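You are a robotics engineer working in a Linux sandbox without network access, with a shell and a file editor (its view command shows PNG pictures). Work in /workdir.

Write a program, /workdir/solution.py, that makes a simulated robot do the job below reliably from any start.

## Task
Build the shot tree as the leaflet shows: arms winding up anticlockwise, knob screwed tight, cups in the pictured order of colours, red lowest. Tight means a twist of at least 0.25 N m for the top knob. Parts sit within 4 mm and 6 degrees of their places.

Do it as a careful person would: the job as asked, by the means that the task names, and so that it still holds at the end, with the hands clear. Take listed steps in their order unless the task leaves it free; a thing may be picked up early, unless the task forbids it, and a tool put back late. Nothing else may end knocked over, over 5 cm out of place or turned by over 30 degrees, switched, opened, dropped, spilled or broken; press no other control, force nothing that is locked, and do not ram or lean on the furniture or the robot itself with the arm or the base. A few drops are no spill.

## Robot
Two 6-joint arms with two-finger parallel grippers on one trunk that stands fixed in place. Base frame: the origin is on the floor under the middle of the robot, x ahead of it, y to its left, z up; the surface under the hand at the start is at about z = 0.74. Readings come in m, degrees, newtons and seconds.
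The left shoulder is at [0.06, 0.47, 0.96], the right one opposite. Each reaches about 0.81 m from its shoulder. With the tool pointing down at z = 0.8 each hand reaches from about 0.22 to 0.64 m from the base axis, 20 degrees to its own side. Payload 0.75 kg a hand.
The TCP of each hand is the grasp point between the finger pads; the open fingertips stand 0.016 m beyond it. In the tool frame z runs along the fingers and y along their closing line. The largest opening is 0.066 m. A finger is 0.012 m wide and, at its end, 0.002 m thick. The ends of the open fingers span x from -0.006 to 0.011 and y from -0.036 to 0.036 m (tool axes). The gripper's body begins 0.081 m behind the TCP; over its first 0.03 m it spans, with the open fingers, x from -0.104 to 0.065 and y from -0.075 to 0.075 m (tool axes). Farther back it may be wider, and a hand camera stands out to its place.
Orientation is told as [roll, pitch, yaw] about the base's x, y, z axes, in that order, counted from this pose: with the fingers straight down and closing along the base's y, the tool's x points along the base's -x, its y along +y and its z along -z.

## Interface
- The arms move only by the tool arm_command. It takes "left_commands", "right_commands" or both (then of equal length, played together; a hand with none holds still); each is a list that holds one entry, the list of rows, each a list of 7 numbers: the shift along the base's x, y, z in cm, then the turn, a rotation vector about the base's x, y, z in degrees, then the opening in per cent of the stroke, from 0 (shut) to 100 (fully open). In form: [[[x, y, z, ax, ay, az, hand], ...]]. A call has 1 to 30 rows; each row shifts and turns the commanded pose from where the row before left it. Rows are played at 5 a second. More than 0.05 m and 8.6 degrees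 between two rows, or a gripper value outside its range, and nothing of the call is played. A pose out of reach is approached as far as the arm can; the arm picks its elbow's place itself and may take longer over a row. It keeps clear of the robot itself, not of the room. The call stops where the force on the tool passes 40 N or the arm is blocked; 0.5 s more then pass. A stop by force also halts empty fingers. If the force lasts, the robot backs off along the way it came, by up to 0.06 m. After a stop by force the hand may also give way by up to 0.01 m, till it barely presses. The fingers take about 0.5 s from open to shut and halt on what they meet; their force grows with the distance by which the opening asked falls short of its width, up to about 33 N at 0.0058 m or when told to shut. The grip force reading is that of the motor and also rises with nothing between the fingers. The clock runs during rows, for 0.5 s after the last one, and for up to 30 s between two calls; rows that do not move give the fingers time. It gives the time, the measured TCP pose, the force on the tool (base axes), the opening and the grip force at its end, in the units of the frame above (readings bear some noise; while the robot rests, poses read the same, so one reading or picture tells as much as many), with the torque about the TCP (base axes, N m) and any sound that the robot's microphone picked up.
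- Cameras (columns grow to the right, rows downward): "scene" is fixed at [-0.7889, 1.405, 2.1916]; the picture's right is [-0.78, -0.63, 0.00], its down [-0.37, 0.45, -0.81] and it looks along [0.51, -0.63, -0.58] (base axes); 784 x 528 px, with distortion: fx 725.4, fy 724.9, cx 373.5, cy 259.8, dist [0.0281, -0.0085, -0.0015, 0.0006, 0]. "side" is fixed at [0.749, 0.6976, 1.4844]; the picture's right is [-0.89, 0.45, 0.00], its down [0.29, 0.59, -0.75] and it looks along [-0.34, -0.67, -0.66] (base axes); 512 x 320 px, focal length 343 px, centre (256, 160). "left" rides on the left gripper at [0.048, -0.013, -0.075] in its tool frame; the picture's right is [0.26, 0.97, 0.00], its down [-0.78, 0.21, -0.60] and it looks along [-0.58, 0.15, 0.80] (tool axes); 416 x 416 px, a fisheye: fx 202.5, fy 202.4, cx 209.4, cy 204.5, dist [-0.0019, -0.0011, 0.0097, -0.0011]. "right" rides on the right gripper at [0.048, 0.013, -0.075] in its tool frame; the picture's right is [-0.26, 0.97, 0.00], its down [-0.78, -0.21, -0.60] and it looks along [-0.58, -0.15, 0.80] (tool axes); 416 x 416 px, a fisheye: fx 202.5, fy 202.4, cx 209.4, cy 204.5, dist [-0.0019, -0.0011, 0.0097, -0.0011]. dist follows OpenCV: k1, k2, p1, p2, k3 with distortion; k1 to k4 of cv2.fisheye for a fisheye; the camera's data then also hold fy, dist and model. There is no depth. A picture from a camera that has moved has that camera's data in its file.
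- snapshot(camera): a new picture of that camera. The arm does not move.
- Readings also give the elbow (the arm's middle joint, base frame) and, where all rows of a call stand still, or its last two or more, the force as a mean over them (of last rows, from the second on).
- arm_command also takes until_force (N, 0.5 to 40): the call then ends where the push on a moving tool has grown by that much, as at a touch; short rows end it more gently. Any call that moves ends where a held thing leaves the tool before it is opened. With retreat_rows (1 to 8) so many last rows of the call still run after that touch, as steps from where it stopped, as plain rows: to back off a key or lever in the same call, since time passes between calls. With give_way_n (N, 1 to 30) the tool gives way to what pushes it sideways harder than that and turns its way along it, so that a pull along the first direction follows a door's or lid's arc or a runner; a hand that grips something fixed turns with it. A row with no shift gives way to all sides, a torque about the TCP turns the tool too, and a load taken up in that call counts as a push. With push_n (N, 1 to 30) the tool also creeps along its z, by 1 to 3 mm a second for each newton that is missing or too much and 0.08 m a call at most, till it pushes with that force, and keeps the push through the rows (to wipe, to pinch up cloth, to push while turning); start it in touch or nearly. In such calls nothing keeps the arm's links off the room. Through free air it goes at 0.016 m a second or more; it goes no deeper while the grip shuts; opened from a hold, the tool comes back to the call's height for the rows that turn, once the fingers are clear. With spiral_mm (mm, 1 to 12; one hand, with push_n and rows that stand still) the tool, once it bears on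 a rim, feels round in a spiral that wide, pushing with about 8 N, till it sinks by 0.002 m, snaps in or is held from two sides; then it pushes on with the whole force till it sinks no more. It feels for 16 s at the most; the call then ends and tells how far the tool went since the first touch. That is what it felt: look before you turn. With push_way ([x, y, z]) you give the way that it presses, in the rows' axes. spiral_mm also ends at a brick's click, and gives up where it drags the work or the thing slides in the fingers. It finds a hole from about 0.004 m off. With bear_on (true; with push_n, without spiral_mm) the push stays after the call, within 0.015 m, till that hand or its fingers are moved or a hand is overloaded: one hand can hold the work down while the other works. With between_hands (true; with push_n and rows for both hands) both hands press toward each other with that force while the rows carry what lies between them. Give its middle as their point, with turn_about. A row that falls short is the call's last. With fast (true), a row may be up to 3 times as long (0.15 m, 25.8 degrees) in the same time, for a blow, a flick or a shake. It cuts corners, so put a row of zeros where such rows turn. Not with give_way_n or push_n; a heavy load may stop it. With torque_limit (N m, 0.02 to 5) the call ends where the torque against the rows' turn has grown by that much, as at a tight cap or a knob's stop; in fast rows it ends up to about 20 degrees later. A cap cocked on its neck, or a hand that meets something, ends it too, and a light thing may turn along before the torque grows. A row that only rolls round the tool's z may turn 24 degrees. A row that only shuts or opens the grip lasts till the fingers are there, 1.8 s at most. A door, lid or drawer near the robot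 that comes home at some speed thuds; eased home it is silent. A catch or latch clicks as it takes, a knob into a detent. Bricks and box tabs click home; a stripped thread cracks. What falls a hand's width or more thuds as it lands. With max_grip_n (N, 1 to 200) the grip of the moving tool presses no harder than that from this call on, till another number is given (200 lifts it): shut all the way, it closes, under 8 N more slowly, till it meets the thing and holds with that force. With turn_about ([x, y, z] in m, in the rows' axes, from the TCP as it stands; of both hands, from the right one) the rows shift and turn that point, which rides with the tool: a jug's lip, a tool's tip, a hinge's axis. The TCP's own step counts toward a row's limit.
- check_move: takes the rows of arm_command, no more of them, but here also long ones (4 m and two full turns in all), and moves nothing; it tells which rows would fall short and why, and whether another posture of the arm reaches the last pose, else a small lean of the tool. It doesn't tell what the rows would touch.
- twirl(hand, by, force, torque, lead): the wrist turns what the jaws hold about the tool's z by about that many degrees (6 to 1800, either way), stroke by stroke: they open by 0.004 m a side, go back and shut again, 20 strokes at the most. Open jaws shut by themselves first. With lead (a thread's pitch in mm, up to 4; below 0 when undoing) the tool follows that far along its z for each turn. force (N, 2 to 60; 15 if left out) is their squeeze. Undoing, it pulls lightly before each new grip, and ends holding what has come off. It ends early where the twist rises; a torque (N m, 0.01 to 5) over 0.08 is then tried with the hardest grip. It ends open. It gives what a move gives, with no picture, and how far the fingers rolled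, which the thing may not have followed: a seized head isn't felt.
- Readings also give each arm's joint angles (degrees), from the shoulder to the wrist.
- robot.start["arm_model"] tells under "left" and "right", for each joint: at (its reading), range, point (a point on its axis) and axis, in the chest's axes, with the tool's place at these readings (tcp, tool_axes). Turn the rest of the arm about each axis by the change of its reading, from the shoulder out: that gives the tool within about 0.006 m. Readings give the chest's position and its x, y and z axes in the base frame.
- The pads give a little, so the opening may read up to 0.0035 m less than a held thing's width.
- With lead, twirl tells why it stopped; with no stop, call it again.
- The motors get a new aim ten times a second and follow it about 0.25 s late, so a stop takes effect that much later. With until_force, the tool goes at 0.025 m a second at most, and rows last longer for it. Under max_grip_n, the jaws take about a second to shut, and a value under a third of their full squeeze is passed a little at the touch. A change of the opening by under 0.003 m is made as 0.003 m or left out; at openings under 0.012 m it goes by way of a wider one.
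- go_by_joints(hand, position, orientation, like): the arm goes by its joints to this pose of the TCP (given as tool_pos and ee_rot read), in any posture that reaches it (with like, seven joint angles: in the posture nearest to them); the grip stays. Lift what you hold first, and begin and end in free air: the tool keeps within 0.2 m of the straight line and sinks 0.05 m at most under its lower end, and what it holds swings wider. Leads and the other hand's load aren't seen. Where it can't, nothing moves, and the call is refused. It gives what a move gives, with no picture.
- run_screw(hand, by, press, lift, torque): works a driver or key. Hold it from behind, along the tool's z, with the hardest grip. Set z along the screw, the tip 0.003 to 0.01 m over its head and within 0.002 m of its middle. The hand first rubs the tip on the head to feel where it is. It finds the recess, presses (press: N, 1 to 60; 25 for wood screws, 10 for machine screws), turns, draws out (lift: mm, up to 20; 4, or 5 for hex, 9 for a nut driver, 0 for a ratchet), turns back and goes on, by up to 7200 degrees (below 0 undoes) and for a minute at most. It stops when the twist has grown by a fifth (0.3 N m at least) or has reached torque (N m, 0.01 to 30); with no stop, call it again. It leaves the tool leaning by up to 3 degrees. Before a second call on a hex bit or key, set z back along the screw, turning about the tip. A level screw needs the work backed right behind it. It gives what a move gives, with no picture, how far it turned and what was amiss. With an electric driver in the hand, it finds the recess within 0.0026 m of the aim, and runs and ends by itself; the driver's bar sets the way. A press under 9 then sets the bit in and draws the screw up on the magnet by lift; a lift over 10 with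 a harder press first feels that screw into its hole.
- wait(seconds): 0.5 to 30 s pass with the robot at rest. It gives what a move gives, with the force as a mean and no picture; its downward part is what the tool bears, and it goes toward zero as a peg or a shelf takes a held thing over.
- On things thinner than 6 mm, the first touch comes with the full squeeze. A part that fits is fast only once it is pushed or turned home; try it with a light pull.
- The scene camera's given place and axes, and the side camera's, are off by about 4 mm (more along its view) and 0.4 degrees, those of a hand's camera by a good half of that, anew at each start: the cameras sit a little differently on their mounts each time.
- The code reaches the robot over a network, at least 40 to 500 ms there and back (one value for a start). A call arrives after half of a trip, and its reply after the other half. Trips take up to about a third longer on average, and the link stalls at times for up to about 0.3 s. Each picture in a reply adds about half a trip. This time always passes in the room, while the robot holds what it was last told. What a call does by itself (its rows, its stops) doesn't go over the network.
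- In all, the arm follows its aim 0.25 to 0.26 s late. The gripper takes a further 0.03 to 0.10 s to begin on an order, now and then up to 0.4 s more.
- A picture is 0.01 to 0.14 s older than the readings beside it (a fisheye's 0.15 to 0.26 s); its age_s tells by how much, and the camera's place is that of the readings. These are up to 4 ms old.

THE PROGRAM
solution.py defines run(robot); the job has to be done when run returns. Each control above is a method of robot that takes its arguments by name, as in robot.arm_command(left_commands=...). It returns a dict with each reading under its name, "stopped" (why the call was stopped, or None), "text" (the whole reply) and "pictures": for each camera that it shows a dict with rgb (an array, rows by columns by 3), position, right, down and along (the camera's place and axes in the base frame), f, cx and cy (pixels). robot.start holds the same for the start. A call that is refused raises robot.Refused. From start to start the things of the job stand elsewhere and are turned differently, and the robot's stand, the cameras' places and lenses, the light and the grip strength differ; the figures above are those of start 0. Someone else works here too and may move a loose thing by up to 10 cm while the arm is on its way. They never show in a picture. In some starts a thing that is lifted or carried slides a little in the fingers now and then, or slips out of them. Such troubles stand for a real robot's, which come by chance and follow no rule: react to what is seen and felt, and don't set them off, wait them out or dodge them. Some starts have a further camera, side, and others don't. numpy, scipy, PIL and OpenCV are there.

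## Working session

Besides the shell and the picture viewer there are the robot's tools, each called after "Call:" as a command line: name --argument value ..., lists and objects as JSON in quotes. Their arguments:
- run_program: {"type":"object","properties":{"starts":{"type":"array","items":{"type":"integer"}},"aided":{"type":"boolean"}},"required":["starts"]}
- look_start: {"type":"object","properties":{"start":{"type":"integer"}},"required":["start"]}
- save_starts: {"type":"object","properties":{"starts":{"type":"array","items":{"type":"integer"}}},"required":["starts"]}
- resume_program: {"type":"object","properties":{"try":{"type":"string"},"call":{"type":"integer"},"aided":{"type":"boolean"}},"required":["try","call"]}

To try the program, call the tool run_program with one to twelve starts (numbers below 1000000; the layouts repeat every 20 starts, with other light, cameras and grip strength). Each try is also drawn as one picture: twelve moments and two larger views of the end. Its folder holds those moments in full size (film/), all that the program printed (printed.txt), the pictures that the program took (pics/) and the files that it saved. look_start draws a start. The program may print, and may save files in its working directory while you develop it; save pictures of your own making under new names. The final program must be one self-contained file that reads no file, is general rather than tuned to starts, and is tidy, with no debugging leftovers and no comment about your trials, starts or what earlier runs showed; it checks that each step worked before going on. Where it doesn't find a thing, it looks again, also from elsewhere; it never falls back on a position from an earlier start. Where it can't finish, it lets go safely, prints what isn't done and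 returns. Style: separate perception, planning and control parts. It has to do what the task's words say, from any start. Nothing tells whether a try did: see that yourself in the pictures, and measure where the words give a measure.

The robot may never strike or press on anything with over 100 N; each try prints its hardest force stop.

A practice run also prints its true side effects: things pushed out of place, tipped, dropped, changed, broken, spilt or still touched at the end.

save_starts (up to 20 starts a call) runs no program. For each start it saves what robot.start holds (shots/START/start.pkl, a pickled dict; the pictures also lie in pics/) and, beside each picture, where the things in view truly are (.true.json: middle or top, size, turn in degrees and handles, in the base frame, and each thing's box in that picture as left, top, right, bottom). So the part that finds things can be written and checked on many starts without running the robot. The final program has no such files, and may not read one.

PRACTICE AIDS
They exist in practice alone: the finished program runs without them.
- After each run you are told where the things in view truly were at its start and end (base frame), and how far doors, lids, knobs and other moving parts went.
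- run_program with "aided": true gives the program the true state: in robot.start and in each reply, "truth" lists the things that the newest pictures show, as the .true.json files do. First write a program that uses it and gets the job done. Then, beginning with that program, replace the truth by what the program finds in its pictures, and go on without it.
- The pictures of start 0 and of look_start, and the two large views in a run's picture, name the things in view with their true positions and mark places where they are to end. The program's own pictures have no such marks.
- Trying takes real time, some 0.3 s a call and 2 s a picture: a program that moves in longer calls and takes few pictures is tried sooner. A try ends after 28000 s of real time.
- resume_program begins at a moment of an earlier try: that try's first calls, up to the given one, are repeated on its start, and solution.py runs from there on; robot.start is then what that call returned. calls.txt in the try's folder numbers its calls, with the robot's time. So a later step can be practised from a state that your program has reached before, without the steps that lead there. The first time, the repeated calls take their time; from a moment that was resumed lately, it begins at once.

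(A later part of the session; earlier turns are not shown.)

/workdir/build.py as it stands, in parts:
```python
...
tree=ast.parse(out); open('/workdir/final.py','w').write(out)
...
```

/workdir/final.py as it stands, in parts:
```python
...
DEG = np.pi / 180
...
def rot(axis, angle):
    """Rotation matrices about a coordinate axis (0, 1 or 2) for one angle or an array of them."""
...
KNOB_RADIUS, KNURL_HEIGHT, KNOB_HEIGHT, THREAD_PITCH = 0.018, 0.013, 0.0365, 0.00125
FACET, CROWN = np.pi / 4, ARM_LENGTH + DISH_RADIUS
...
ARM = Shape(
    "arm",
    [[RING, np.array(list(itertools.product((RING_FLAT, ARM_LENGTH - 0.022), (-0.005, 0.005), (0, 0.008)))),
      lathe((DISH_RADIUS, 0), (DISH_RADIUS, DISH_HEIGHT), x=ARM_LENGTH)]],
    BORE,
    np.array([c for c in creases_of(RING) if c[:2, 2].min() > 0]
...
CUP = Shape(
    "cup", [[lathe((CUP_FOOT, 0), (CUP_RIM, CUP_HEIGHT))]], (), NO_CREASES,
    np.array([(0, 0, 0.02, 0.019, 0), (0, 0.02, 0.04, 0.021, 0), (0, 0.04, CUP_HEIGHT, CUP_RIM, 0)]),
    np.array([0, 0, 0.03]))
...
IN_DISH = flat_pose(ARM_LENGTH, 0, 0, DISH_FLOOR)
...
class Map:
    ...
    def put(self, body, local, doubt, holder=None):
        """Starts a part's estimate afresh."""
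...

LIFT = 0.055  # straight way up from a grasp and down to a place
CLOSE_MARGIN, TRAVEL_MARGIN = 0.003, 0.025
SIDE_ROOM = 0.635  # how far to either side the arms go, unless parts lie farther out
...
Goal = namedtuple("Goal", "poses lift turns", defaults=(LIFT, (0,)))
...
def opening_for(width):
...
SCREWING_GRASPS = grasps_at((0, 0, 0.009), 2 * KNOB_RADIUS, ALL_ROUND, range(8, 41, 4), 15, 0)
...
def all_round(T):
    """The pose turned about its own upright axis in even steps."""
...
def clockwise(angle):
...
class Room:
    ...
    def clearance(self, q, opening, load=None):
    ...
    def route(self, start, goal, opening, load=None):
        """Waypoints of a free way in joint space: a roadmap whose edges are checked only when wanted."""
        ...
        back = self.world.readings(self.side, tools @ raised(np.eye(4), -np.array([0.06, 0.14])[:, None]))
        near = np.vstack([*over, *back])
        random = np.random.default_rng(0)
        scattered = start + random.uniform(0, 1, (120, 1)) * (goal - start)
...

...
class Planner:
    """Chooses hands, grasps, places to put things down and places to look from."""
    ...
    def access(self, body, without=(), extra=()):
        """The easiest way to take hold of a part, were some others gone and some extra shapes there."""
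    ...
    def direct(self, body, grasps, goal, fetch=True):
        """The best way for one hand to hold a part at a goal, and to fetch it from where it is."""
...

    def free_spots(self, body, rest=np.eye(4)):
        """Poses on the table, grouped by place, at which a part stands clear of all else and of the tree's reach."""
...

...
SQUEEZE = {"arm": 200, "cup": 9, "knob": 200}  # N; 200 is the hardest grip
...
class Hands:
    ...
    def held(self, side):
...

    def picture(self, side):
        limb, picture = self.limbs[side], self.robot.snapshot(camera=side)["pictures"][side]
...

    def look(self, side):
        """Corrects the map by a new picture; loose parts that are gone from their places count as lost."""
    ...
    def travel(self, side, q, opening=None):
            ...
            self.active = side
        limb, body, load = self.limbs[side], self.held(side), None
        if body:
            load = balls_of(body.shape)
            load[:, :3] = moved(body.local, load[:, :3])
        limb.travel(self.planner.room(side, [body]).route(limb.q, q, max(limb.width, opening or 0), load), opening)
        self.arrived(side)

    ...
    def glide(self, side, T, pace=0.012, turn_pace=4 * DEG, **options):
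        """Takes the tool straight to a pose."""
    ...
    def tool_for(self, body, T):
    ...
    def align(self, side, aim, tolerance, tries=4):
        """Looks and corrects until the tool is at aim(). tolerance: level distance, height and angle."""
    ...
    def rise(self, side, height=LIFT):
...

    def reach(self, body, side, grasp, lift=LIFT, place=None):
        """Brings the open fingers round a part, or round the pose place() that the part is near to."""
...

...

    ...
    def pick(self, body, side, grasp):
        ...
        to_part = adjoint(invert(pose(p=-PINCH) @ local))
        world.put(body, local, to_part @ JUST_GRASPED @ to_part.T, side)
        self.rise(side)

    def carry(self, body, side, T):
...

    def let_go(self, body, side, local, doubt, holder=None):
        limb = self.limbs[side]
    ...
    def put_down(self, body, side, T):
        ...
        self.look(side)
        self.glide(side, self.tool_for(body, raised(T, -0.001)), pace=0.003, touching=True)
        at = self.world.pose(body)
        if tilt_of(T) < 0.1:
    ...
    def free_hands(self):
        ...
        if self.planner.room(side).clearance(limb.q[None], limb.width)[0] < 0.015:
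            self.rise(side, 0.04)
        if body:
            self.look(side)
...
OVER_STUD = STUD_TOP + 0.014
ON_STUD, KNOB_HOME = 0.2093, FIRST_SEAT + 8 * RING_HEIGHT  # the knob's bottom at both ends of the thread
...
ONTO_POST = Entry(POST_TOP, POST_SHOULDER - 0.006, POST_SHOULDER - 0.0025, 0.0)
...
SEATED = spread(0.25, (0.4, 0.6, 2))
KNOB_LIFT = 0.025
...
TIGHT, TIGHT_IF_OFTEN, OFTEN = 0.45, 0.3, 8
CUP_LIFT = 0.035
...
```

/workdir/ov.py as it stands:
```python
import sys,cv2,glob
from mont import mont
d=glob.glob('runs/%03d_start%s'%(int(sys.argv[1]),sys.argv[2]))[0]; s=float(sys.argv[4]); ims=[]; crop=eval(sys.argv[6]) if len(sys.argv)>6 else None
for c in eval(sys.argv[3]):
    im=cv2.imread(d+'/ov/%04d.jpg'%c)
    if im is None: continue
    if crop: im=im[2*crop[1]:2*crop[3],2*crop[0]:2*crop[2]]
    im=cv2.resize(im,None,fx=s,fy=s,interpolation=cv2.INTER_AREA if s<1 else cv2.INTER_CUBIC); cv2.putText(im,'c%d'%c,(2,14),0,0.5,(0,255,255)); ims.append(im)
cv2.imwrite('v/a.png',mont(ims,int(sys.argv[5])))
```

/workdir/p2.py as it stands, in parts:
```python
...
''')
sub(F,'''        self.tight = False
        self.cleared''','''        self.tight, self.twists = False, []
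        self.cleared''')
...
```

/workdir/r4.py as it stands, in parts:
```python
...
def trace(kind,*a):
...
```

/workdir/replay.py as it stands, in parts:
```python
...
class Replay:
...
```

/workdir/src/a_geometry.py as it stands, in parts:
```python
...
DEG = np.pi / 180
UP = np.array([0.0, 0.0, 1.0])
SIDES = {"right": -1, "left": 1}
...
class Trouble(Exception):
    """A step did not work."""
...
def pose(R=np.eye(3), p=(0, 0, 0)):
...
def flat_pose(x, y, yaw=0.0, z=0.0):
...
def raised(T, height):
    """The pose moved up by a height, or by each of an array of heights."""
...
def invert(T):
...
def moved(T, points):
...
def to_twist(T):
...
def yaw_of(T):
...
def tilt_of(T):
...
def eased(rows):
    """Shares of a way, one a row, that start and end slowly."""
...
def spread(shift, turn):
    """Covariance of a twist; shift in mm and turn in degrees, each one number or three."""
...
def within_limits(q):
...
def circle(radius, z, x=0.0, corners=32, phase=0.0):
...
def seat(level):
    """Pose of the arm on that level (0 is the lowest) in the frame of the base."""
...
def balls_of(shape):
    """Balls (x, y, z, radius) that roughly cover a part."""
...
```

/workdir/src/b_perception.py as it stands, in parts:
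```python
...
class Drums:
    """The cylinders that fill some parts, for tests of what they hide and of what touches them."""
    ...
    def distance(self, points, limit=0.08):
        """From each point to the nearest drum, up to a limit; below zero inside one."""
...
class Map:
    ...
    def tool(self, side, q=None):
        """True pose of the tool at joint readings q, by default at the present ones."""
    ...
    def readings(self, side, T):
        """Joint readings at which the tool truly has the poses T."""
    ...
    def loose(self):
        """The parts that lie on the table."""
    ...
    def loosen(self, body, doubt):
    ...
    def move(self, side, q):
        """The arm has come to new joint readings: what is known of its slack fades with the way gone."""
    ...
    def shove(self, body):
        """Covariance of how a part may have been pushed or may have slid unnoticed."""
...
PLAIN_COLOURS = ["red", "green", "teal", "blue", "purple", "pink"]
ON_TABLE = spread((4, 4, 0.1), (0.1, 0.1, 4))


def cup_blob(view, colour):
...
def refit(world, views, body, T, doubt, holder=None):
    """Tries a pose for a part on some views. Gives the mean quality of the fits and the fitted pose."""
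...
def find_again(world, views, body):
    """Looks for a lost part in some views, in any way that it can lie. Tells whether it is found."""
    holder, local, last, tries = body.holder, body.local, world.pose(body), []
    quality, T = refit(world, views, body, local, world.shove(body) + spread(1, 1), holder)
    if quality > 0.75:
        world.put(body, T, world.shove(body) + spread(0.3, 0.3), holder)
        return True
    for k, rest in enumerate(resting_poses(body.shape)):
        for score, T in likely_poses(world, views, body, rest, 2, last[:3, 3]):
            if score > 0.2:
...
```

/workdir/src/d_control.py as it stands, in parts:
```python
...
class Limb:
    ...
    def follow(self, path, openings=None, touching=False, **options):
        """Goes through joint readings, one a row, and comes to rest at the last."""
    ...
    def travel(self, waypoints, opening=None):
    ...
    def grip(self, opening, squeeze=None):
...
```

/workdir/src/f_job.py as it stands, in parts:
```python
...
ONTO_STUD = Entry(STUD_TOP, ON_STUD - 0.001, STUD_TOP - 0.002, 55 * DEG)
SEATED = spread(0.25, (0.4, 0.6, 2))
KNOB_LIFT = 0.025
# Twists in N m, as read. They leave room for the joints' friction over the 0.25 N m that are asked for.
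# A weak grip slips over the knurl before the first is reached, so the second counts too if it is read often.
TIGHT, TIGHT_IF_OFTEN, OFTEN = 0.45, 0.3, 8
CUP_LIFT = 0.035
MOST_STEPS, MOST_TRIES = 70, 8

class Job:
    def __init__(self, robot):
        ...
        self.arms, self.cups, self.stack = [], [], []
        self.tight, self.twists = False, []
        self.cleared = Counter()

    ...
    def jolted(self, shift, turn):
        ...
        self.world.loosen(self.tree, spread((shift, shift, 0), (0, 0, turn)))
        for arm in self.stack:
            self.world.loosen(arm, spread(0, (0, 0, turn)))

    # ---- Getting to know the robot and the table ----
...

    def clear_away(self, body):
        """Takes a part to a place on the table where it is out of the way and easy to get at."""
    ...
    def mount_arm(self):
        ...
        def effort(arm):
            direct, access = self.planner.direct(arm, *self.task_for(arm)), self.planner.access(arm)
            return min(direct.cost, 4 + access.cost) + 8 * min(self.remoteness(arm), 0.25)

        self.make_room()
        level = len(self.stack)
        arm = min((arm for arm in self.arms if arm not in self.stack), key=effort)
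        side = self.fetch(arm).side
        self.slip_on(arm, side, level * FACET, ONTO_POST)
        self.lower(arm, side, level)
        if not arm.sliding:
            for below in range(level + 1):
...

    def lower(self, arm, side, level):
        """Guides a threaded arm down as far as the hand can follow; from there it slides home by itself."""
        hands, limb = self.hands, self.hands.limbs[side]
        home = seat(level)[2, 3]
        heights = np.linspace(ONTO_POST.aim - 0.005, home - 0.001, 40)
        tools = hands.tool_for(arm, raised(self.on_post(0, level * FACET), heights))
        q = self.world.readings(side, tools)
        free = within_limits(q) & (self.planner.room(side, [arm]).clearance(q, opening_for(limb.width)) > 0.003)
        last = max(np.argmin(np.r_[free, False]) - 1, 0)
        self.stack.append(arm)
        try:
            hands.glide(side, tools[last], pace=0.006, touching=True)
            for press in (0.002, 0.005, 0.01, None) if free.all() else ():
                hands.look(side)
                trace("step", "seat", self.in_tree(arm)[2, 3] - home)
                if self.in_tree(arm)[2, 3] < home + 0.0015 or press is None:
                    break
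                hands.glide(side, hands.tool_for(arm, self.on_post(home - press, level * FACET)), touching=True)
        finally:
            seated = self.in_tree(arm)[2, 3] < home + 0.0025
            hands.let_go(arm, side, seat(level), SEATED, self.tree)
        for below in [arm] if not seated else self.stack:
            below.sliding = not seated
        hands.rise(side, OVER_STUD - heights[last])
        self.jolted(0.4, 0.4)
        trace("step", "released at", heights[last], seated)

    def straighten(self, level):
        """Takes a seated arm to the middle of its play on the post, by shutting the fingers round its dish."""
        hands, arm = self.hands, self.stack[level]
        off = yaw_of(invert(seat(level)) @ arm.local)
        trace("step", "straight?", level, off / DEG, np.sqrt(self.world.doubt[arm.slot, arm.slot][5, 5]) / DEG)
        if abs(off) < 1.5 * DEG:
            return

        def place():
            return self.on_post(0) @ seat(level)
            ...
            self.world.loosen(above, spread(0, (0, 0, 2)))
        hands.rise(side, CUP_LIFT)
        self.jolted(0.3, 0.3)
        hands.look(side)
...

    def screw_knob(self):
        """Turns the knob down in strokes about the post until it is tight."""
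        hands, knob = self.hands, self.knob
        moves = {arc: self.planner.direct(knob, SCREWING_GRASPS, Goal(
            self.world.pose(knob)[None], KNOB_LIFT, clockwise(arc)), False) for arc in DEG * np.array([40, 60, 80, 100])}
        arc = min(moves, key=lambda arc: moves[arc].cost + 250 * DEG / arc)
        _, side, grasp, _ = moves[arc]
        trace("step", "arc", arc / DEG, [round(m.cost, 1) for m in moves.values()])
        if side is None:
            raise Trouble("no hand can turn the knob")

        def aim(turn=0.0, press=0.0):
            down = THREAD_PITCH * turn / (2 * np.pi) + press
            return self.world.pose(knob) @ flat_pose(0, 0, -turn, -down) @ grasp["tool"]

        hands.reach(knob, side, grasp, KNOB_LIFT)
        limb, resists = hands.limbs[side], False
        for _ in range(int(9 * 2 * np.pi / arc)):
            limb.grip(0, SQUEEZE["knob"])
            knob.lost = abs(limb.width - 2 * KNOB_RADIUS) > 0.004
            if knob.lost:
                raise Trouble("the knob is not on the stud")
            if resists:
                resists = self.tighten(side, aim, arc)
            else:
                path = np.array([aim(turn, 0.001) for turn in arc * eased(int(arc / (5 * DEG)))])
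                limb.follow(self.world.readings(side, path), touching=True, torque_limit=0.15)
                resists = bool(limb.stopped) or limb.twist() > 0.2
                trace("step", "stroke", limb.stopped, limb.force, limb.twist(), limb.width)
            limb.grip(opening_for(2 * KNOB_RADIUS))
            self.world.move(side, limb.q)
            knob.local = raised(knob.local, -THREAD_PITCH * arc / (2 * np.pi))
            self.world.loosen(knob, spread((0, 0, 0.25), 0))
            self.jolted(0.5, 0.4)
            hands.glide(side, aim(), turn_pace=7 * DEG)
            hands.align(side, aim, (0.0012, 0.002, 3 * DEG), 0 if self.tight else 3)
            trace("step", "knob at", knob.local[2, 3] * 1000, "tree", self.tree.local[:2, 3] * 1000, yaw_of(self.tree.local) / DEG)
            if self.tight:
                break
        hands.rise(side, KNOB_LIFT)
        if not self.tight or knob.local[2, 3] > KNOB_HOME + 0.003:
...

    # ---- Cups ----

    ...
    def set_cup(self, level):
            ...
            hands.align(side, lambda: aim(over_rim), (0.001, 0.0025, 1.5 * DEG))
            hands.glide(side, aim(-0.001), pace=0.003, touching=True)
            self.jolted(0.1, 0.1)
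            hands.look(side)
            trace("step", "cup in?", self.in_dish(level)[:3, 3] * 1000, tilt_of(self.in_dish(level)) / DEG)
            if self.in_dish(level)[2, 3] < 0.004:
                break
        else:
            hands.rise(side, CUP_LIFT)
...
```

View /workdir/v/b.png

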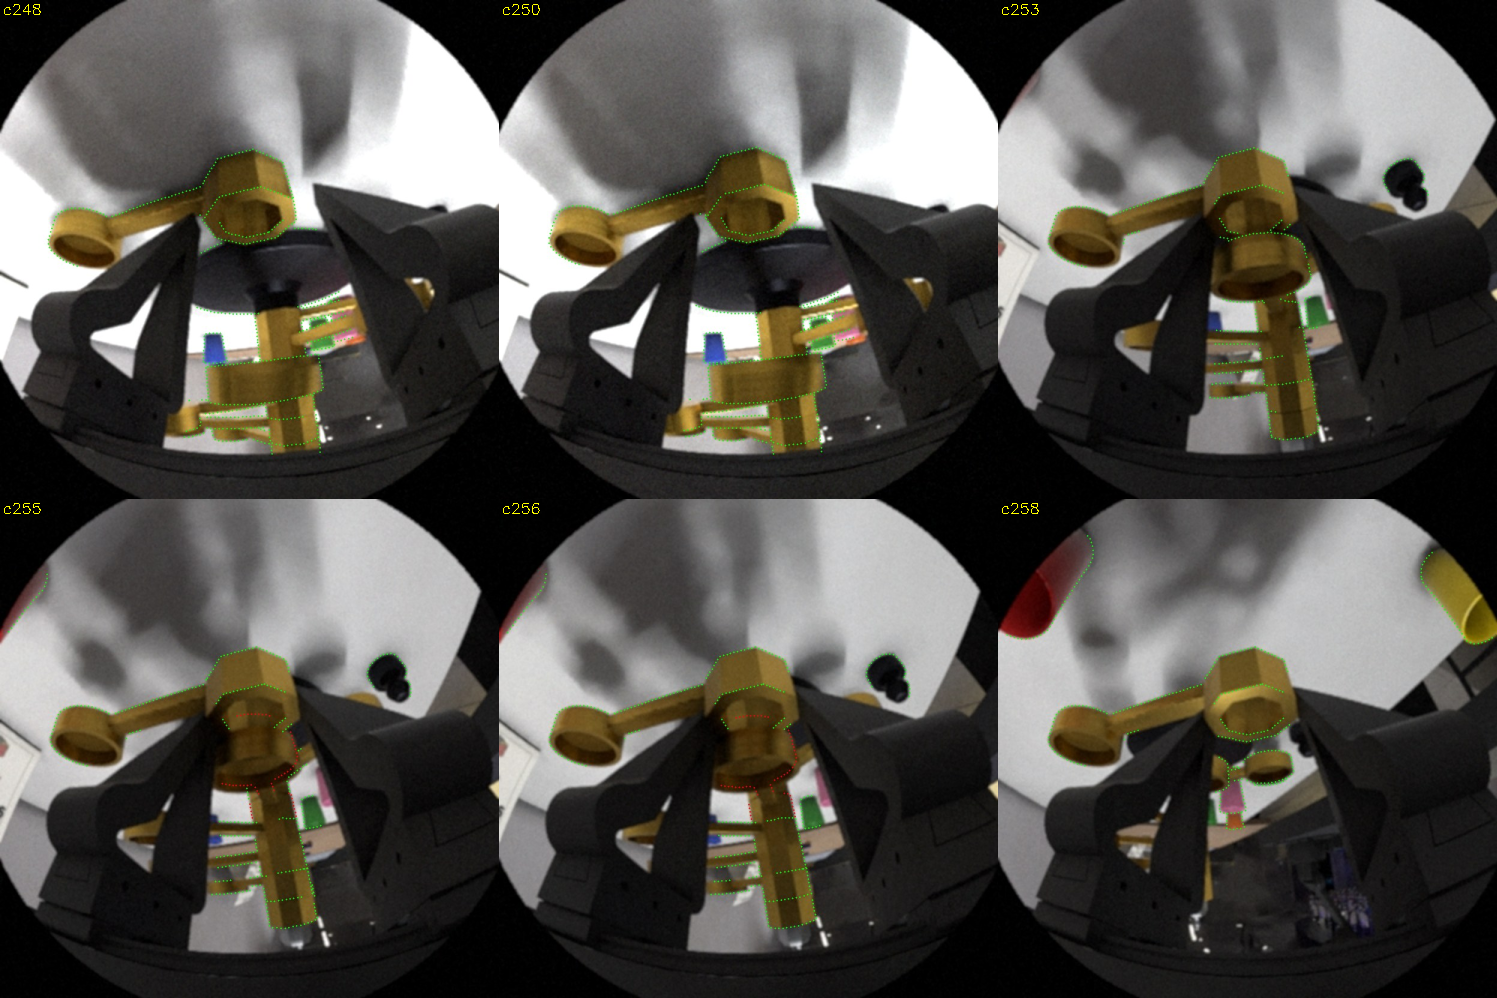

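View /workdir/v/a.png

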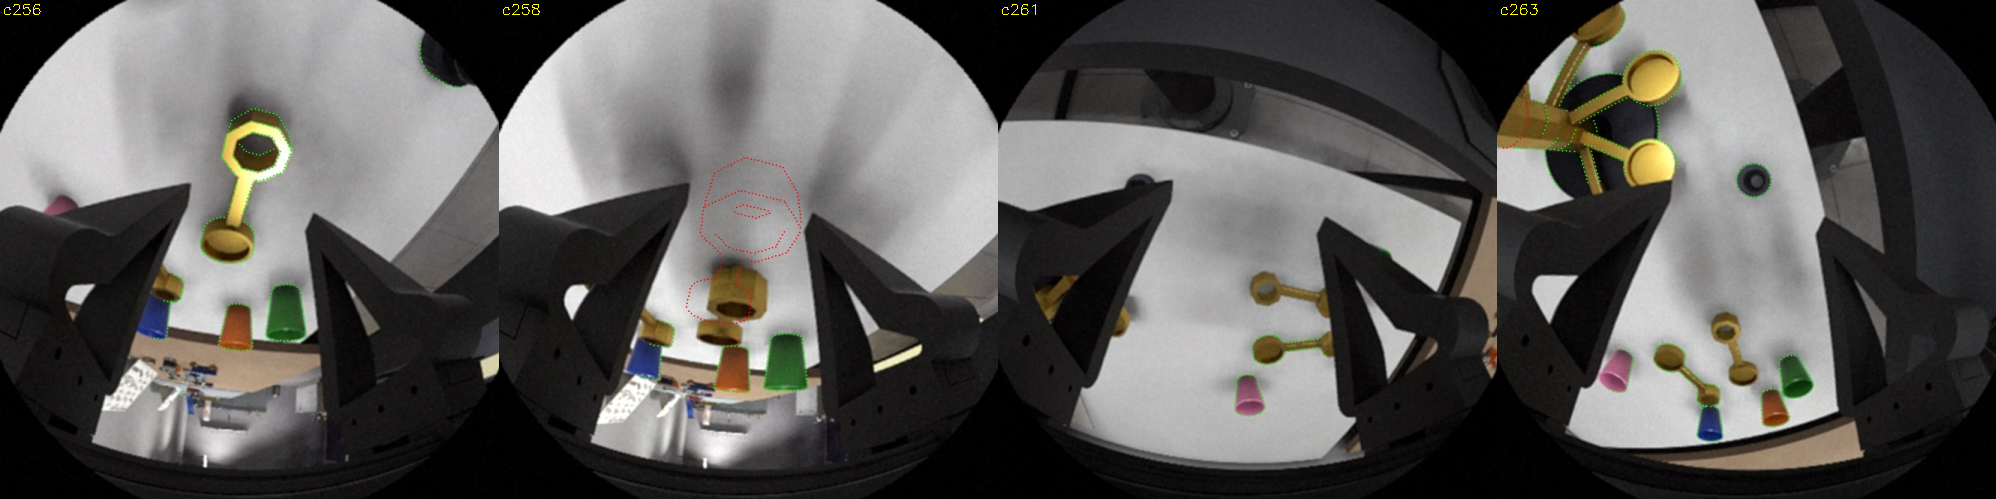

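```bash
cd /workdir && cp -r src old/src_029 && cat sub.py && grep -B1 -h "cup in?" runs/029_start*/out.txt | grep -o "[a-z]*\*:[0-9./]*" | awk -F'[:/]' '{print $3}' | sort -n | head -12 | tr '\n' ' '; cat > /tmp/ed1.py <<'E'
from sub import *
# ---- arms' droop
sub(F,"SEATED = spread(0.25, (0.4, 0.6, 2))\n","SEATED, CLAMPED = spread((0.25, 0.25, 0.5), (0.6, 1.5, 2)), spread(0.25, (0.15, 0.15, 1))\n")
sub(F,'''        for arm in self.stack:
            self.world.loosen(arm, spread(0, (0, 0, turn)))
''','''        for arm in self.stack if not self.tight else ():
            self.world.loosen(arm, spread((0, 0, shift / 4), turn))
''')
# ---- lowering in stages
cut(F,"    def lower(self, arm, side, level):","    def straighten(self, level):",'''    def lower(self, arm, side, level):
        """Guides a threaded arm down as far as the hand can follow; from there it slides home by itself."""
        hands, limb = self.hands, self.hands.limbs[side]
        home = seat(level)[2, 3]

        def aim(height):
            return hands.tool_for(arm, raised(self.on_post(0, level * FACET), height))

        heights = np.linspace(ONTO_POST.aim - 0.005, home - 0.001, 40)
        q = self.world.readings(side, aim(heights))
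        free = within_limits(q) & (self.planner.room(side, [arm]).clearance(q, opening_for(limb.width)) > 0.003)
        lowest = heights[max(np.argmin(np.r_[free, False]) - 1, 0)]
        press, near_enough = (0.0015, 0.003) if free.all() else (0, 0.006)
        height, gained = self.in_tree(arm)[2, 3], 0.0
        self.stack.append(arm)
        try:
            for stage in range(1, 8):  # a stage is long only if the one before went well
                if tilt_of(self.in_tree(arm)) > 2.5 * DEG:
                    hands.glide(side, aim(height), touching=True)  # a cocked ring would jam
                goal = max(height - 0.016 - 3 * max(gained, 0), lowest - press * stage)
                hands.glide(side, aim(goal), pace=0.006, touching=True)
                hands.look(side)
                gained, height = height - self.in_tree(arm)[2, 3], self.in_tree(arm)[2, 3]
                trace("step", "seat", height - home, height - goal, tilt_of(self.in_tree(arm)) / DEG)
                if height < lowest + near_enough:
                    break
        finally:
            hands.let_go(arm, side, seat(level), SEATED, self.tree)
        seated = height < home + 0.003
        for below in self.stack if seated else [arm]:
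            below.sliding = not seated
        hands.rise(side, OVER_STUD - height)
        self.jolted(0.4, 0.6)
        trace("step", "released at", height, seated)

''')
# ---- parts that the next arm would roof over
sub(F,'''    def clear_away(self, body):''','''    def roofed(self, body, level):
        """Whether the arm of a level would be in the way of lifting a part."""
        balls = balls_of(body.shape)
        points = moved(raised(self.in_tree(body), np.linspace(0, LIFT + 0.02, 8)), balls[:, :3])
        return (Drums([(ARM, seat(level))]).distance(points) - balls[:, 3]).min() < 0.008

    def clear_away(self, body):''')
sub(F,'''            return min(direct.cost, 4 + access.cost) + 8 * min(self.remoteness(arm), 0.25)
''','''            urgency = 4 * self.roofed(arm, level) - 8 * min(self.remoteness(arm), 0.25)
            return min(direct.cost, 4 + access.cost) - urgency
''')
sub(F,'''key=effort)
''','''key=effort)
        for other in self.world.loose():
            if other is not arm and self.cleared[other] < 3 and self.roofed(other, level):
                self.clear_away(other)
''')
sub(E,'''        limb, body, load = self.limbs[side], self.held(side), None
        if body:
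            load = balls_of(body.shape)
            load[:, :3] = moved(body.local, load[:, :3])
        limb.travel(self.planner.room(side, [body]).route(limb.q, q, max(limb.width, opening or 0), load), opening)
''','''        limb, room = self.limbs[side], self.planner.room(side, [self.held(side)])
        limb.travel(room.route(limb.q, q, max(limb.width, opening or 0), self.load(side)), opening)
''')
sub(E,'''    def picture(self, side):''','''    def load(self, side):
        """Balls in the tool's frame that cover the part in a hand, or None."""
        body = self.held(side)
        return body and np.c_[moved(body.local, balls_of(body.shape)[:, :3]), balls_of(body.shape)[:, 3]]

    def picture(self, side):''')
sub(E,'''    def reach(self, body, side''','''    def rise_if_free(self, side, height=LIFT):
        """Rises by a height, or less if the hand or its part would come up against something."""
        tools = raised(self.world.tool(side), np.linspace(0, height, 12))
        room = self.planner.room(side, [self.held(side)])
        gaps = room.gaps(self.world.readings(side, tools), self.limbs[side].width, self.load(side))[0]
        closing_in = gaps[1:] < min(gaps[0] - 0.004, CLOSE_MARGIN)
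        self.glide(side, tools[np.argmax(np.r_[closing_in, True])])

    def reach(self, body, side''')
sub(E,'''to_part.T, side)
        self.rise(side)
''','''to_part.T, side)
        self.rise_if_free(side)
''')
sub(E,"            self.rise(side, 0.04)\n","            self.rise_if_free(side, 0.04)\n")
sub(C,"        near = np.vstack([*over, *back])\n",'''        aside = self.world.readings(self.side, pose(p=circle(0.06, 0.01, corners=8)) @ tools[0])
        near = np.vstack([*over, *back, aside])
''')
# ---- knob
cut(F,"# Twists in N m, as read.","CUP_LIFT = 0.035",'''TIGHT = 0.55  # N m as read, which leaves room for the joints' friction over the 0.25 N m that are asked for
# A weaker grip slips over the knurl before that. Then the knob is turned well past the end of the thread instead.
LAST_STRETCH, PAST_THE_END = 0.001, 1.5 * TURN
''')
sub(A,"UP = np.array","TURN = 2 * np.pi\nUP = np.array")
sub(F,"        self.tight, self.twists = False, []\n        self.cleared","        self.tight = False\n        self.cleared")
sub(F,"        self.tight, self.twists = False, []\n        _, side","        self.tight = False\n        _, side")
cut(F,"    def screw_knob(self):","    # ---- Cups ----",'''    def screw_knob(self):
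        """Turns the knob down in strokes about the post until it is tight."""
        hands, knob = self.hands, self.knob
        arc, (_, side, grasp, _) = self.planner.stroke(knob)
        trace("step", "arc", arc / DEG)
        if side is None:
            raise Trouble("no hand can turn the knob")

        def aim(turn=0.0, press=0.0):
            return self.world.pose(knob) @ flat_pose(0, 0, -turn, -THREAD_PITCH * turn / TURN - press) @ grasp["tool"]

        hands.reach(knob, side, grasp, KNOB_LIFT)
        limb, resists, tight, turned_low = hands.limbs[side], False, False, 0.0
        for _ in range(int(10 * TURN / arc)):
            limb.grip(0, SQUEEZE["knob"])
            knob.lost = abs(limb.width - 2 * KNOB_RADIUS) > 0.004
            if knob.lost:
                raise Trouble("the knob is not on the stud")
            low = knob.local[2, 3] < KNOB_HOME + LAST_STRETCH
            if low or resists:
                turn, twist = self.tighten(side, aim, arc)
                turned_low += low * turn
                resists, tight = twist > TIGHT / 2, twist > TIGHT or turned_low > PAST_THE_END
            else:
                path = np.array([aim(turn, 0.001) for turn in arc * eased(int(arc / (5 * DEG)))])
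                limb.follow(self.world.readings(side, path), touching=True, torque_limit=0.15)
                turn, resists = arc, bool(limb.stopped)
                trace("step", "stroke", limb.stopped, limb.force, limb.twist(), limb.width)
            limb.grip(opening_for(2 * KNOB_RADIUS))
            self.world.move(side, limb.q)
            knob.local[2, 3] = max(knob.local[2, 3] - THREAD_PITCH * turn / TURN, KNOB_HOME)
            self.world.loosen(knob, spread((0, 0, 0.25), 0))
            self.jolted(0.5, 0.4)
            hands.glide(side, aim(), turn_pace=7 * DEG)
            hands.align(side, aim, (0.0012, 0.002, 3 * DEG), 0 if tight else 3)
            trace("step", "knob at", knob.local[2, 3] * 1000, "tree", self.tree.local[:2, 3] * 1000, yaw_of(self.tree.local) / DEG, "top arm", to_twist(self.stack[-1].local @ invert(seat(7)))[3:] / DEG)
            if tight:
                break
        hands.rise(side, KNOB_LIFT)
        if not tight or knob.local[2, 3] > KNOB_HOME + 0.002:
            raise Trouble("the knob is not down and tight")
        self.tight = True
        for level, arm in enumerate(self.stack):  # they drooped in their play and are now pressed flat
            self.world.put(arm, flat_pose(0, 0, yaw_of(arm.local), seat(level)[2, 3]), CLAMPED, self.tree)
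            arm.sliding = False

    def tighten(self, side, aim, arc):
        """Turns the gripped knob in small steps, reading the twist after each. Gives the turn and the last twist."""
        turn, twists = 0.0, [0.0]
        while turn < arc and np.mean(twists[-2:]) <= TIGHT:
            turn += np.interp(twists[-1], (0.2, 0.4), (8, 3)) * DEG
            self.hands.glide(side, aim(turn, 0.004), touching=True)  # pressing down keeps the base from walking
            twists.append(self.hands.limbs[side].twist())
            dragged = np.linalg.norm((self.world.tool(side) - aim(turn))[:2, 3])
            if dragged > 0.005:
                self.jolted(4, 3)
                break
        trace("step", "twists", np.array(twists[1:]), turn / DEG, dragged * 1000)
        return turn, np.mean(twists[-2:])

''')
sub(F,"KNOB_LIFT = 0.025\n","")
sub(C,"LIFT = 0.055  # straight way up from a grasp and down to a place\n","LIFT, CUP_LIFT, KNOB_LIFT = 0.055, 0.035, 0.025  # straight ways up from the table, a dish and the stud\n")
sub(F,"CUP_LIFT = 0.035\n","")
sub(C,'''    def free_spots(self''','''    def stroke(self, knob):
        """The best arc for a hand to turn the knob through at a time, and the hold for it."""
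        T = self.world.pose(knob)
        holds = {arc: self.direct(knob, SCREWING_GRASPS, Goal(T[None], KNOB_LIFT, clockwise(arc)), False)
                 for arc in np.array([40, 60, 80, 100]) * DEG}
        return min(holds.items(), key=lambda item: item[1].cost + 250 * DEG / item[0])

    def free_spots(self''')
# ---- cups
sub(F,'''            hands.glide(side, aim(-0.001), pace=0.003, touching=True)
''','''            width = hands.limbs[side].width
            hands.glide(side, aim(-0.001), pace=0.003, touching=True)
''')
sub(F,'''            if self.in_dish(level)[2, 3] < 0.004:
                break
''','''            slid = abs(hands.limbs[side].width - width) > 0.001
            if cup.seen and not slid and self.in_dish(level)[2, 3] < 0.0045:
                break
            self.world.loosen(cup, self.world.shove(cup))
''')
sub(B,'''    quality, T = refit(world, views, body, local, world.shove(body) + spread(1, 1), holder)
    if quality > 0.75:
''','''    quality, T = refit(world, views, body, local, world.shove(body) + spread(1, 1), holder)
    if quality <= 0.75 and body.shape is CUP and holder is not None:
        quality, T = max((refit(world, views, body, T, spread(3, 7), holder) for T in ASKEW_IN_DISH), key=lambda f: f[0])
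    trace("in place", quality, T[:3, 3] * 1000, tilt_of(T) / DEG)
    if quality > 0.75:
''')
sub(B,"ON_TABLE = spread((4, 4, 0.1), (0.1, 0.1, 4))\n",'''ON_TABLE = spread((4, 4, 0.1), (0.1, 0.1, 4))
ASKEW_IN_DISH = IN_DISH @ pose(rot(2, np.arange(8) * FACET)) @ pose(rot(1, 25 * DEG), (-0.002, 0, 0.007))
''')
E
PYTHONPATH=. python3 /tmp/ed1.py && grep -n "2 \* np.pi" src/*.py && python3 build.py
```

```text
A,B,C,Dd,E,F=['/workdir/src/'+n+'.py' for n in ('a_geometry','b_perception','c_planning','d_control','e_handling','f_job')]
def sub(f,a,b):
    s=open(f).read(); assert s.count(a)==1,(f,a,s.count(a)); open(f,'w').write(s.replace(a,b))
def cut(f,a,b,new):
    "replace from the start of a up to (not including) b"
    s=open(f).read(); assert s.count(a)==1,(f,a,s.count(a)); i=s.index(a); j=s.index(b,i+1) if b else len(s); open(f,'w').write(s[:i]+new+s[j:])
0.28 0.31 0.33 0.40 0.60 0.66 0.67 0.67 0.71 0.72 0.73 0.75 src/a_geometry.py:21:TURN = 2 * np.pi
src/a_geometry.py:91:def wrap(angle, period=2 * np.pi):
src/a_geometry.py:119:    return t - np.sin(2 * np.pi * t) / (3 * np.pi)
src/a_geometry.py:235:    a = (np.arange(corners) + phase) * 2 * np.pi / corners
once only: []
undefined side top
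undefined sign top
undefined x top
undefined y top
undefined z top
undefined piece top
undefined c top
undefined a top
undefined b top
undefined azimuth top
lines 2027 long: [873, 941, 1504, 1640]
```

```bash
cd /workdir && sed -i 's/period=2 \* np.pi/period=TURN/; s/np.sin(2 \* np.pi \* t)/np.sin(TURN * t)/; s/phase) \* 2 \* np.pi \/ corners/phase) * TURN \/ corners/' src/a_geometry.py && grep -B2 "cup in?" runs/029_start*/out.txt | grep -B1 -A1 "\*:[0-9.]*/0\.[0-4]" | cut -c1-230
```

```text
runs/029_start202/out.txt-   path c761 l at [547.07  59.48 229.4 ] err [ 0.57 -1.8   1.4 ] [-0.39 -0.48 -0.11] F [ 0.3 -0.3  2.3] T [-0.11 -0.11  0.03] w 39.0
runs/029_start202/out.txt-   look c762 tre:0.22/1.00/2 pin*:0.36/0.31/4 n 11
runs/029_start202/out.txt:c762 cup in? [-0.77 -1.81  0.47] 0.6009
--
runs/029_start208/out.txt-   path c700 r at [462.76  87.01 212.54] err [0.96 0.82 1.42] [ 0.2  -0.34  0.05] F [1.6 3.2 1.2] T [ 0.   -0.02  0.11] w 41.6
runs/029_start208/out.txt-   look c701 kno:0.22/0.50/2 pur*:0.40/0.40/2 n 6
runs/029_start208/out.txt:c701 cup in? [ 1.57 -1.51  0.11] 0.353
--
runs/029_start214/out.txt-   path c705 r at [ 471.14 -104.22  170.03] err [-0.39  1.98  0.08] [ 0.18 -0.14  0.09] F [1.1 3.8 0.9] T [-0.11  0.11 -0.05] w 41.7
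runs/029_start214/out.txt-   look c706 arm:0.25/0.52/1 arm:0.27/0.58/3 arm:0.16/0.08/0 tea*:0.40/0.28/2 n 12
runs/029_start214/out.txt:c706 cup in? [-2.3  -0.08 -0.77] 0.2069
--
runs/029_start218/out.txt-   path c626 r at [ 570.78 -116.11  188.25] err [-0.15  0.15 -1.04] [ 0.   -0.1  -0.09] F [-3.  -2.2 -1.4] T [ 0.08 -0.07 -0.07] w 41.2
runs/029_start218/out.txt-   look c627 arm:0.22/0.23/0 blu*:0.38/0.33/0 n 6
runs/029_start218/out.txt:c627 cup in? [ 0.05  0.1  -2.34] 0.0638
```

```bash
cd /workdir && python3 ov.py 29 208 "[699,701]" 0.8 2 "(60,20,340,310)"; cp v/a.png v/b1.png; python3 ov.py 29 214 "[704,706]" 0.8 2 "(60,20,340,310)"; cp v/a.png v/b2.png; python3 ov.py 29 218 "[625,627]" 0.8 2 "(60,20,340,310)"; python3 -c "
import cv2,numpy as np
a=[cv2.imread('v/%s.png'%n) for n in ('b1','b2','a')]
cv2.imwrite('v/a.png',np.vstack([np.hstack(a[:2]),np.hstack([a[2],a[2]*0])]))"; grep -B6 "c701 cup in" runs/029_start208/out.txt | cut -c1-200; grep -B6 "c706 cup in" runs/029_start214/out.txt| cut -c1-200; grep -B6 "c627 cup in" runs/029_start218/out.txt| cut -c1-200
```

```text
   look c697 arm:0.33/0.13/5 pur*:0.67/0.86/2 n 8
   path c698 r at [462.09  86.88 229.48] err [-0.15  0.39  2.26] [ 0.06 -0.24 -0.16] F [-1.2 -0.7 -0.7] T [ 0.11 -0.02  0.04] w 41.9
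   look c699 arm:0.45/0.18/4 pur*:0.67/0.76/1 n 7
   align [0.18 2.46 0.31]
   path c700 r at [462.76  87.01 212.54] err [0.96 0.82 1.42] [ 0.2  -0.34  0.05] F [1.6 3.2 1.2] T [ 0.   -0.02  0.11] w 41.6
   look c701 kno:0.22/0.50/2 pur*:0.40/0.40/2 n 6
c701 cup in? [ 1.57 -1.51  0.11] 0.353
   look c702 arm:0.26/0.57/1 tre:0.18/1.00/1 arm:0.42/0.46/0 tea*:0.64/0.96/1 n 12
   path c703 r at [ 471.53 -105.92  185.23] err [-0.37  0.58 -0.68] [-0.19  0.01 -0.16] F [ 0.5  0.  -1.5] T [0.11 0.03 0.07] w 42.3
   look c704 arm:0.32/0.16/0 tea*:0.64/0.92/0 n 12
   align [0.98 0.74 0.35]
   path c705 r at [ 471.14 -104.22  170.03] err [-0.39  1.98  0.08] [ 0.18 -0.14  0.09] F [1.1 3.8 0.9] T [-0.11  0.11 -0.05] w 41.7
   look c706 arm:0.25/0.52/1 arm:0.27/0.58/3 arm:0.16/0.08/0 tea*:0.40/0.28/2 n 12
c706 cup in? [-2.3  -0.08 -0.77] 0.2069
   look c623 arm:0.41/0.94/20 arm:0.47/0.52/4 blu*:0.66/0.94/2 n 7
   path c624 r at [ 571.94 -115.98  206.39] err [0.71 0.41 1.13] [ 0.11 -0.26  0.11] F [-3.4 -1.1 -2. ] T [ 0.01 -0.03  0.01] w 42.0
   look c625 blu*:0.67/0.90/0 n 6
   align [0.87 1.21 0.39]
   path c626 r at [ 570.78 -116.11  188.25] err [-0.15  0.15 -1.04] [ 0.   -0.1  -0.09] F [-3.  -2.2 -1.4] T [ 0.08 -0.07 -0.07] w 41.2
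   look c627 arm:0.22/0.23/0 blu*:0.38/0.33/0 n 6
c627 cup in? [ 0.05  0.1  -2.34] 0.0638
```

View /workdir/v/a.png

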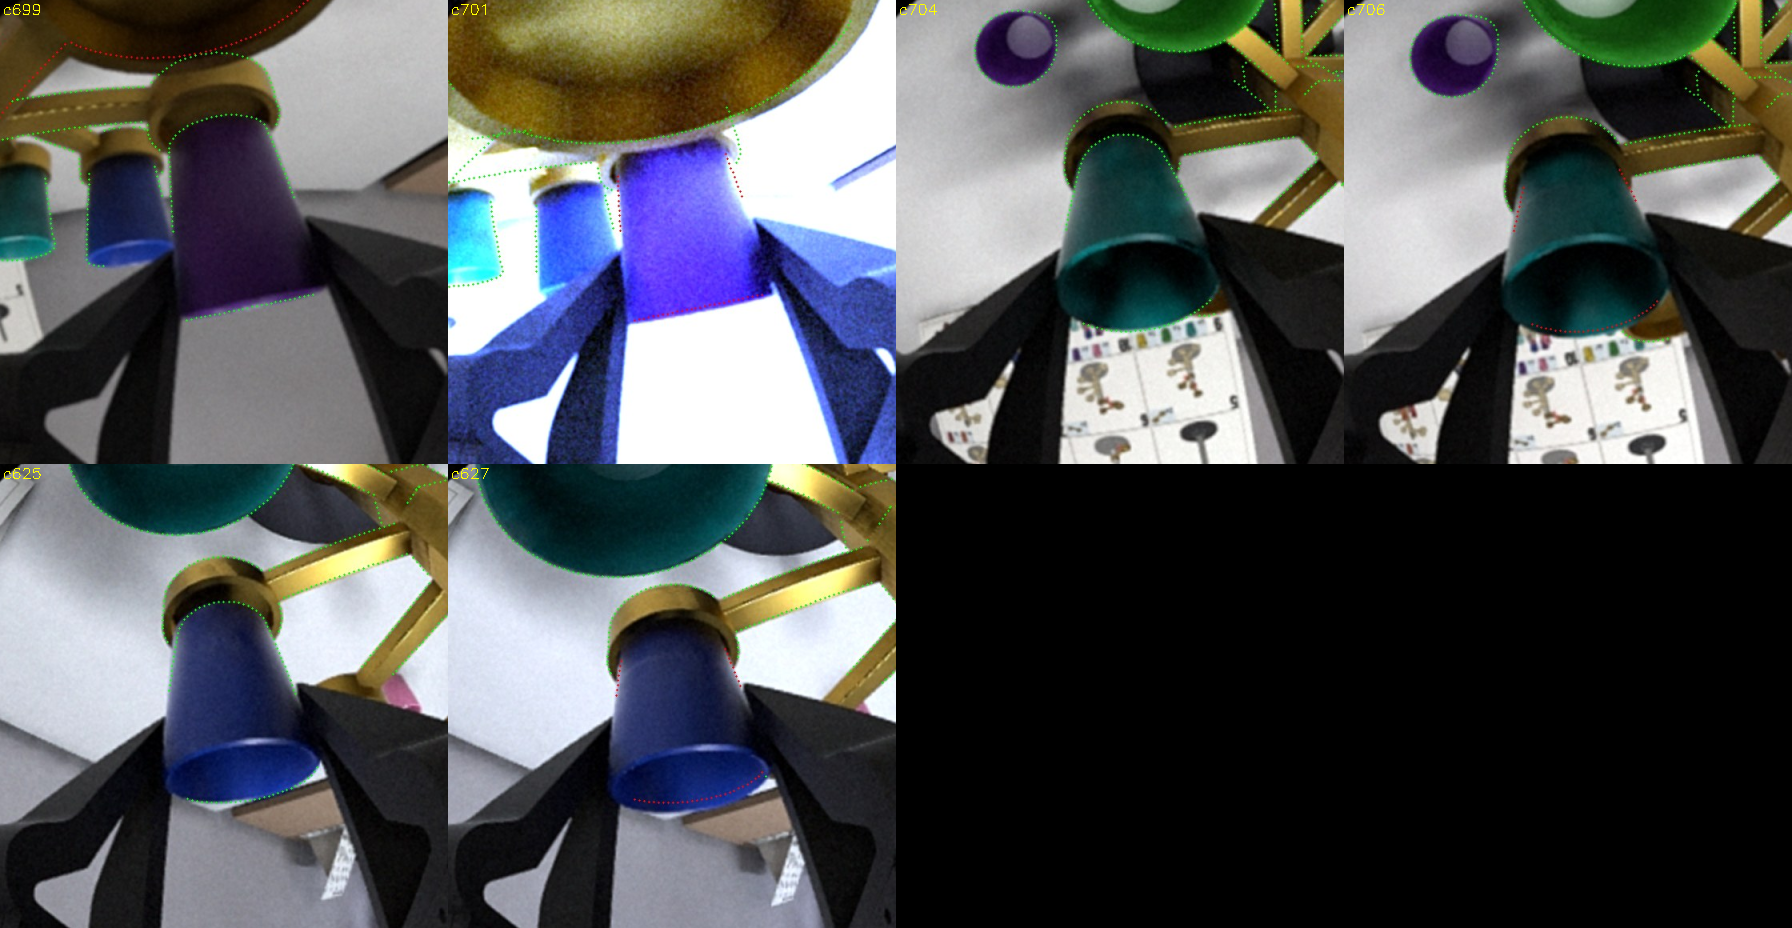

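```bash
cd /workdir && cat > /tmp/ed2.py <<'E'
from sub import *
cut(F,"            width = hands.limbs[side].width\n","        else:\n            hands.rise(side, CUP_LIFT)",'''            hands.set_down(cup, side, aim(-0.001))
            self.jolted(0.1, 0.1)
            hands.look(side)
            off = self.in_dish(level)
            trace("step", "cup in?", off[:3, 3] * 1000, tilt_of(off) / DEG)
            if off[2, 3] + CUP_FOOT * tilt_of(off) < 0.006:
                break
''')
sub(E,'''    def let_go(self''','''    def set_down(self, body, side, tool):
        """Lowers a held part onto something. A cup then slides up in the fingers, which shows in their opening."""
        width = self.limbs[side].width
        self.glide(side, tool, pace=0.003, touching=True)
        if body.shape is CUP:
            slid = (width - self.limbs[side].width) / 2 * CUP_HEIGHT / (CUP_RIM - CUP_FOOT)
            body.local = body.local @ flat_pose(0, 0, 0, slid)
            self.world.loosen(body, spread(1 + 0.2 * abs(slid) / MM, 1.5))

    def let_go(self''')
sub(E,"        self.glide(side, self.tool_for(body, raised(T, -0.001)), pace=0.003, touching=True)\n","        self.set_down(body, side, self.tool_for(body, raised(T, -0.001)))\n")
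E
PYTHONPATH=. python3 /tmp/ed2.py; cat > r5.py <<'E'
# does the new search find the askew cup of 202?
import replay,harness,sys,numpy as np,pickle
O=harness.load(root='/workdir/old/src_029'); R=replay.Replay(29,202,775); j=O.Job(R)
got=[]
fa=O.find_again
def spy(world,views,body):
    if body.shape is O.CUP: got.append(pickle.dumps((world,views,body)))
    return fa(world,views,body)
O.find_again=spy
try: j.build()
except replay.End as e: print(e)
pickle.dump(got,open('v/askew.pkl','wb'))
E
python3 r5.py; cat > r6.py <<'E'
import harness,pickle,numpy as np,time
P=harness.load(); P.trace=lambda *a:print(*a) if a[0]=='in place' else None
for g in pickle.load(open('v/askew.pkl','rb')):
    W,views,body=pickle.loads(g)
    for b in W.bodies: b.shape=getattr(P,b.shape.name.upper())
    for k,arm in enumerate(sorted([b for b in W.bodies if b.shape is P.ARM],key=lambda b:b.local[2,3])): W.put(arm,P.flat_pose(0,0,P.yaw_of(arm.local),P.seat(k)[2,3]),P.CLAMPED,W.bodies[0])
    t=time.time(); ok=P.find_again(W,views,body); print(ok,time.time()-t,P.moved(W.pose(body),np.array([[0,0,.028]]))+[0,0,.74])
    if ok:
        pl=P.Planner(W); m=pl.direct(body,P.GRASPS['cup'],P.Goal(P.all_round(W.pose(body.holder)@P.IN_DISH),P.CUP_LIFT)); print(m.cost,m.side)
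E
python3 r6.py
```

```text
Setback: cannot get the fingers round the armTraceback (most recent call last):
  File "/workdir/r5.py", line 10, in <module>
    try: j.build()
         ~~~~~~~^^
  File "/workdir/old/src_029/f_job.py", line 378, in build
    step()
    ~~~~^^
  File "/workdir/old/src_029/f_job.py", line 277, in screw_knob
    trace("step", "stroke", limb.stopped, limb.force, limb.twist(), limb.width)
                                          ^^^^^^^^^^
AttributeError: 'Limb' object has no attribute 'force'
Traceback (most recent call last):
  File "/workdir/r6.py", line 3, in <module>
    for g in pickle.load(open('v/askew.pkl','rb')):
                         ~~~~^^^^^^^^^^^^^^^^^^^^
FileNotFoundError: [Errno 2] No such file or directory: 'v/askew.pkl'
```

```bash
cd /workdir && sed -i 's/^got=\[\]/got=[]; O.Limb.force=0/' r5.py && python3 r5.py && python3 r6.py; (timeout 500 python3 fake.py "range(0,20,2)" > f0.txt 2>&1 &  timeout 500 python3 fake.py "range(1,20,2)" > f1.txt 2>&1; wait); cat f0.txt f1.txt | cut -c1-200
```

```text
Setback: cannot get the fingers round the arm
end of log
in place 0.6147058823529412 [97.07 -4.5  10.45] 45.81946405491088
False 0.43865036964416504 [[0.55 0.06 0.95]]
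in place 0.6147058823529412 [96.94 -4.68 10.48] 46.03952764897546
False 0.42429614067077637 [[0.55 0.06 0.95]]
in place 0.562367864693446 [100.39  -1.09   9.38] 35.732828520795486
False 0.42342329025268555 [[0.55 0.06 0.95]]
Traceback (most recent call last):
  File "/workdir/fake.py", line 71, in <module>
    j.build(); j.hands.withdraw()
    ~~~~~~~^^
  File "/workdir/src/f_job.py", line 395, in build
    step()
    ~~~~^^
  File "/workdir/src/f_job.py", line 292, in screw_knob
    trace("step", "stroke", limb.stopped, limb.force, limb.twist(), limb.width)
                                          ^^^^^^^^^^
AttributeError: 'Limb' object has no attribute 'force'
Traceback (most recent call last):
  File "/workdir/fake.py", line 71, in <module>
    j.build(); j.hands.withdraw()
    ~~~~~~~^^
  File "/workdir/src/f_job.py", line 395, in build
    step()
    ~~~~^^
  File "/workdir/src/f_job.py", line 292, in screw_knob
    trace("step", "stroke", limb.stopped, limb.force, limb.twist(), limb.width)
                                          ^^^^^^^^^^
AttributeError: 'Limb' object has no attribute 'force'
```

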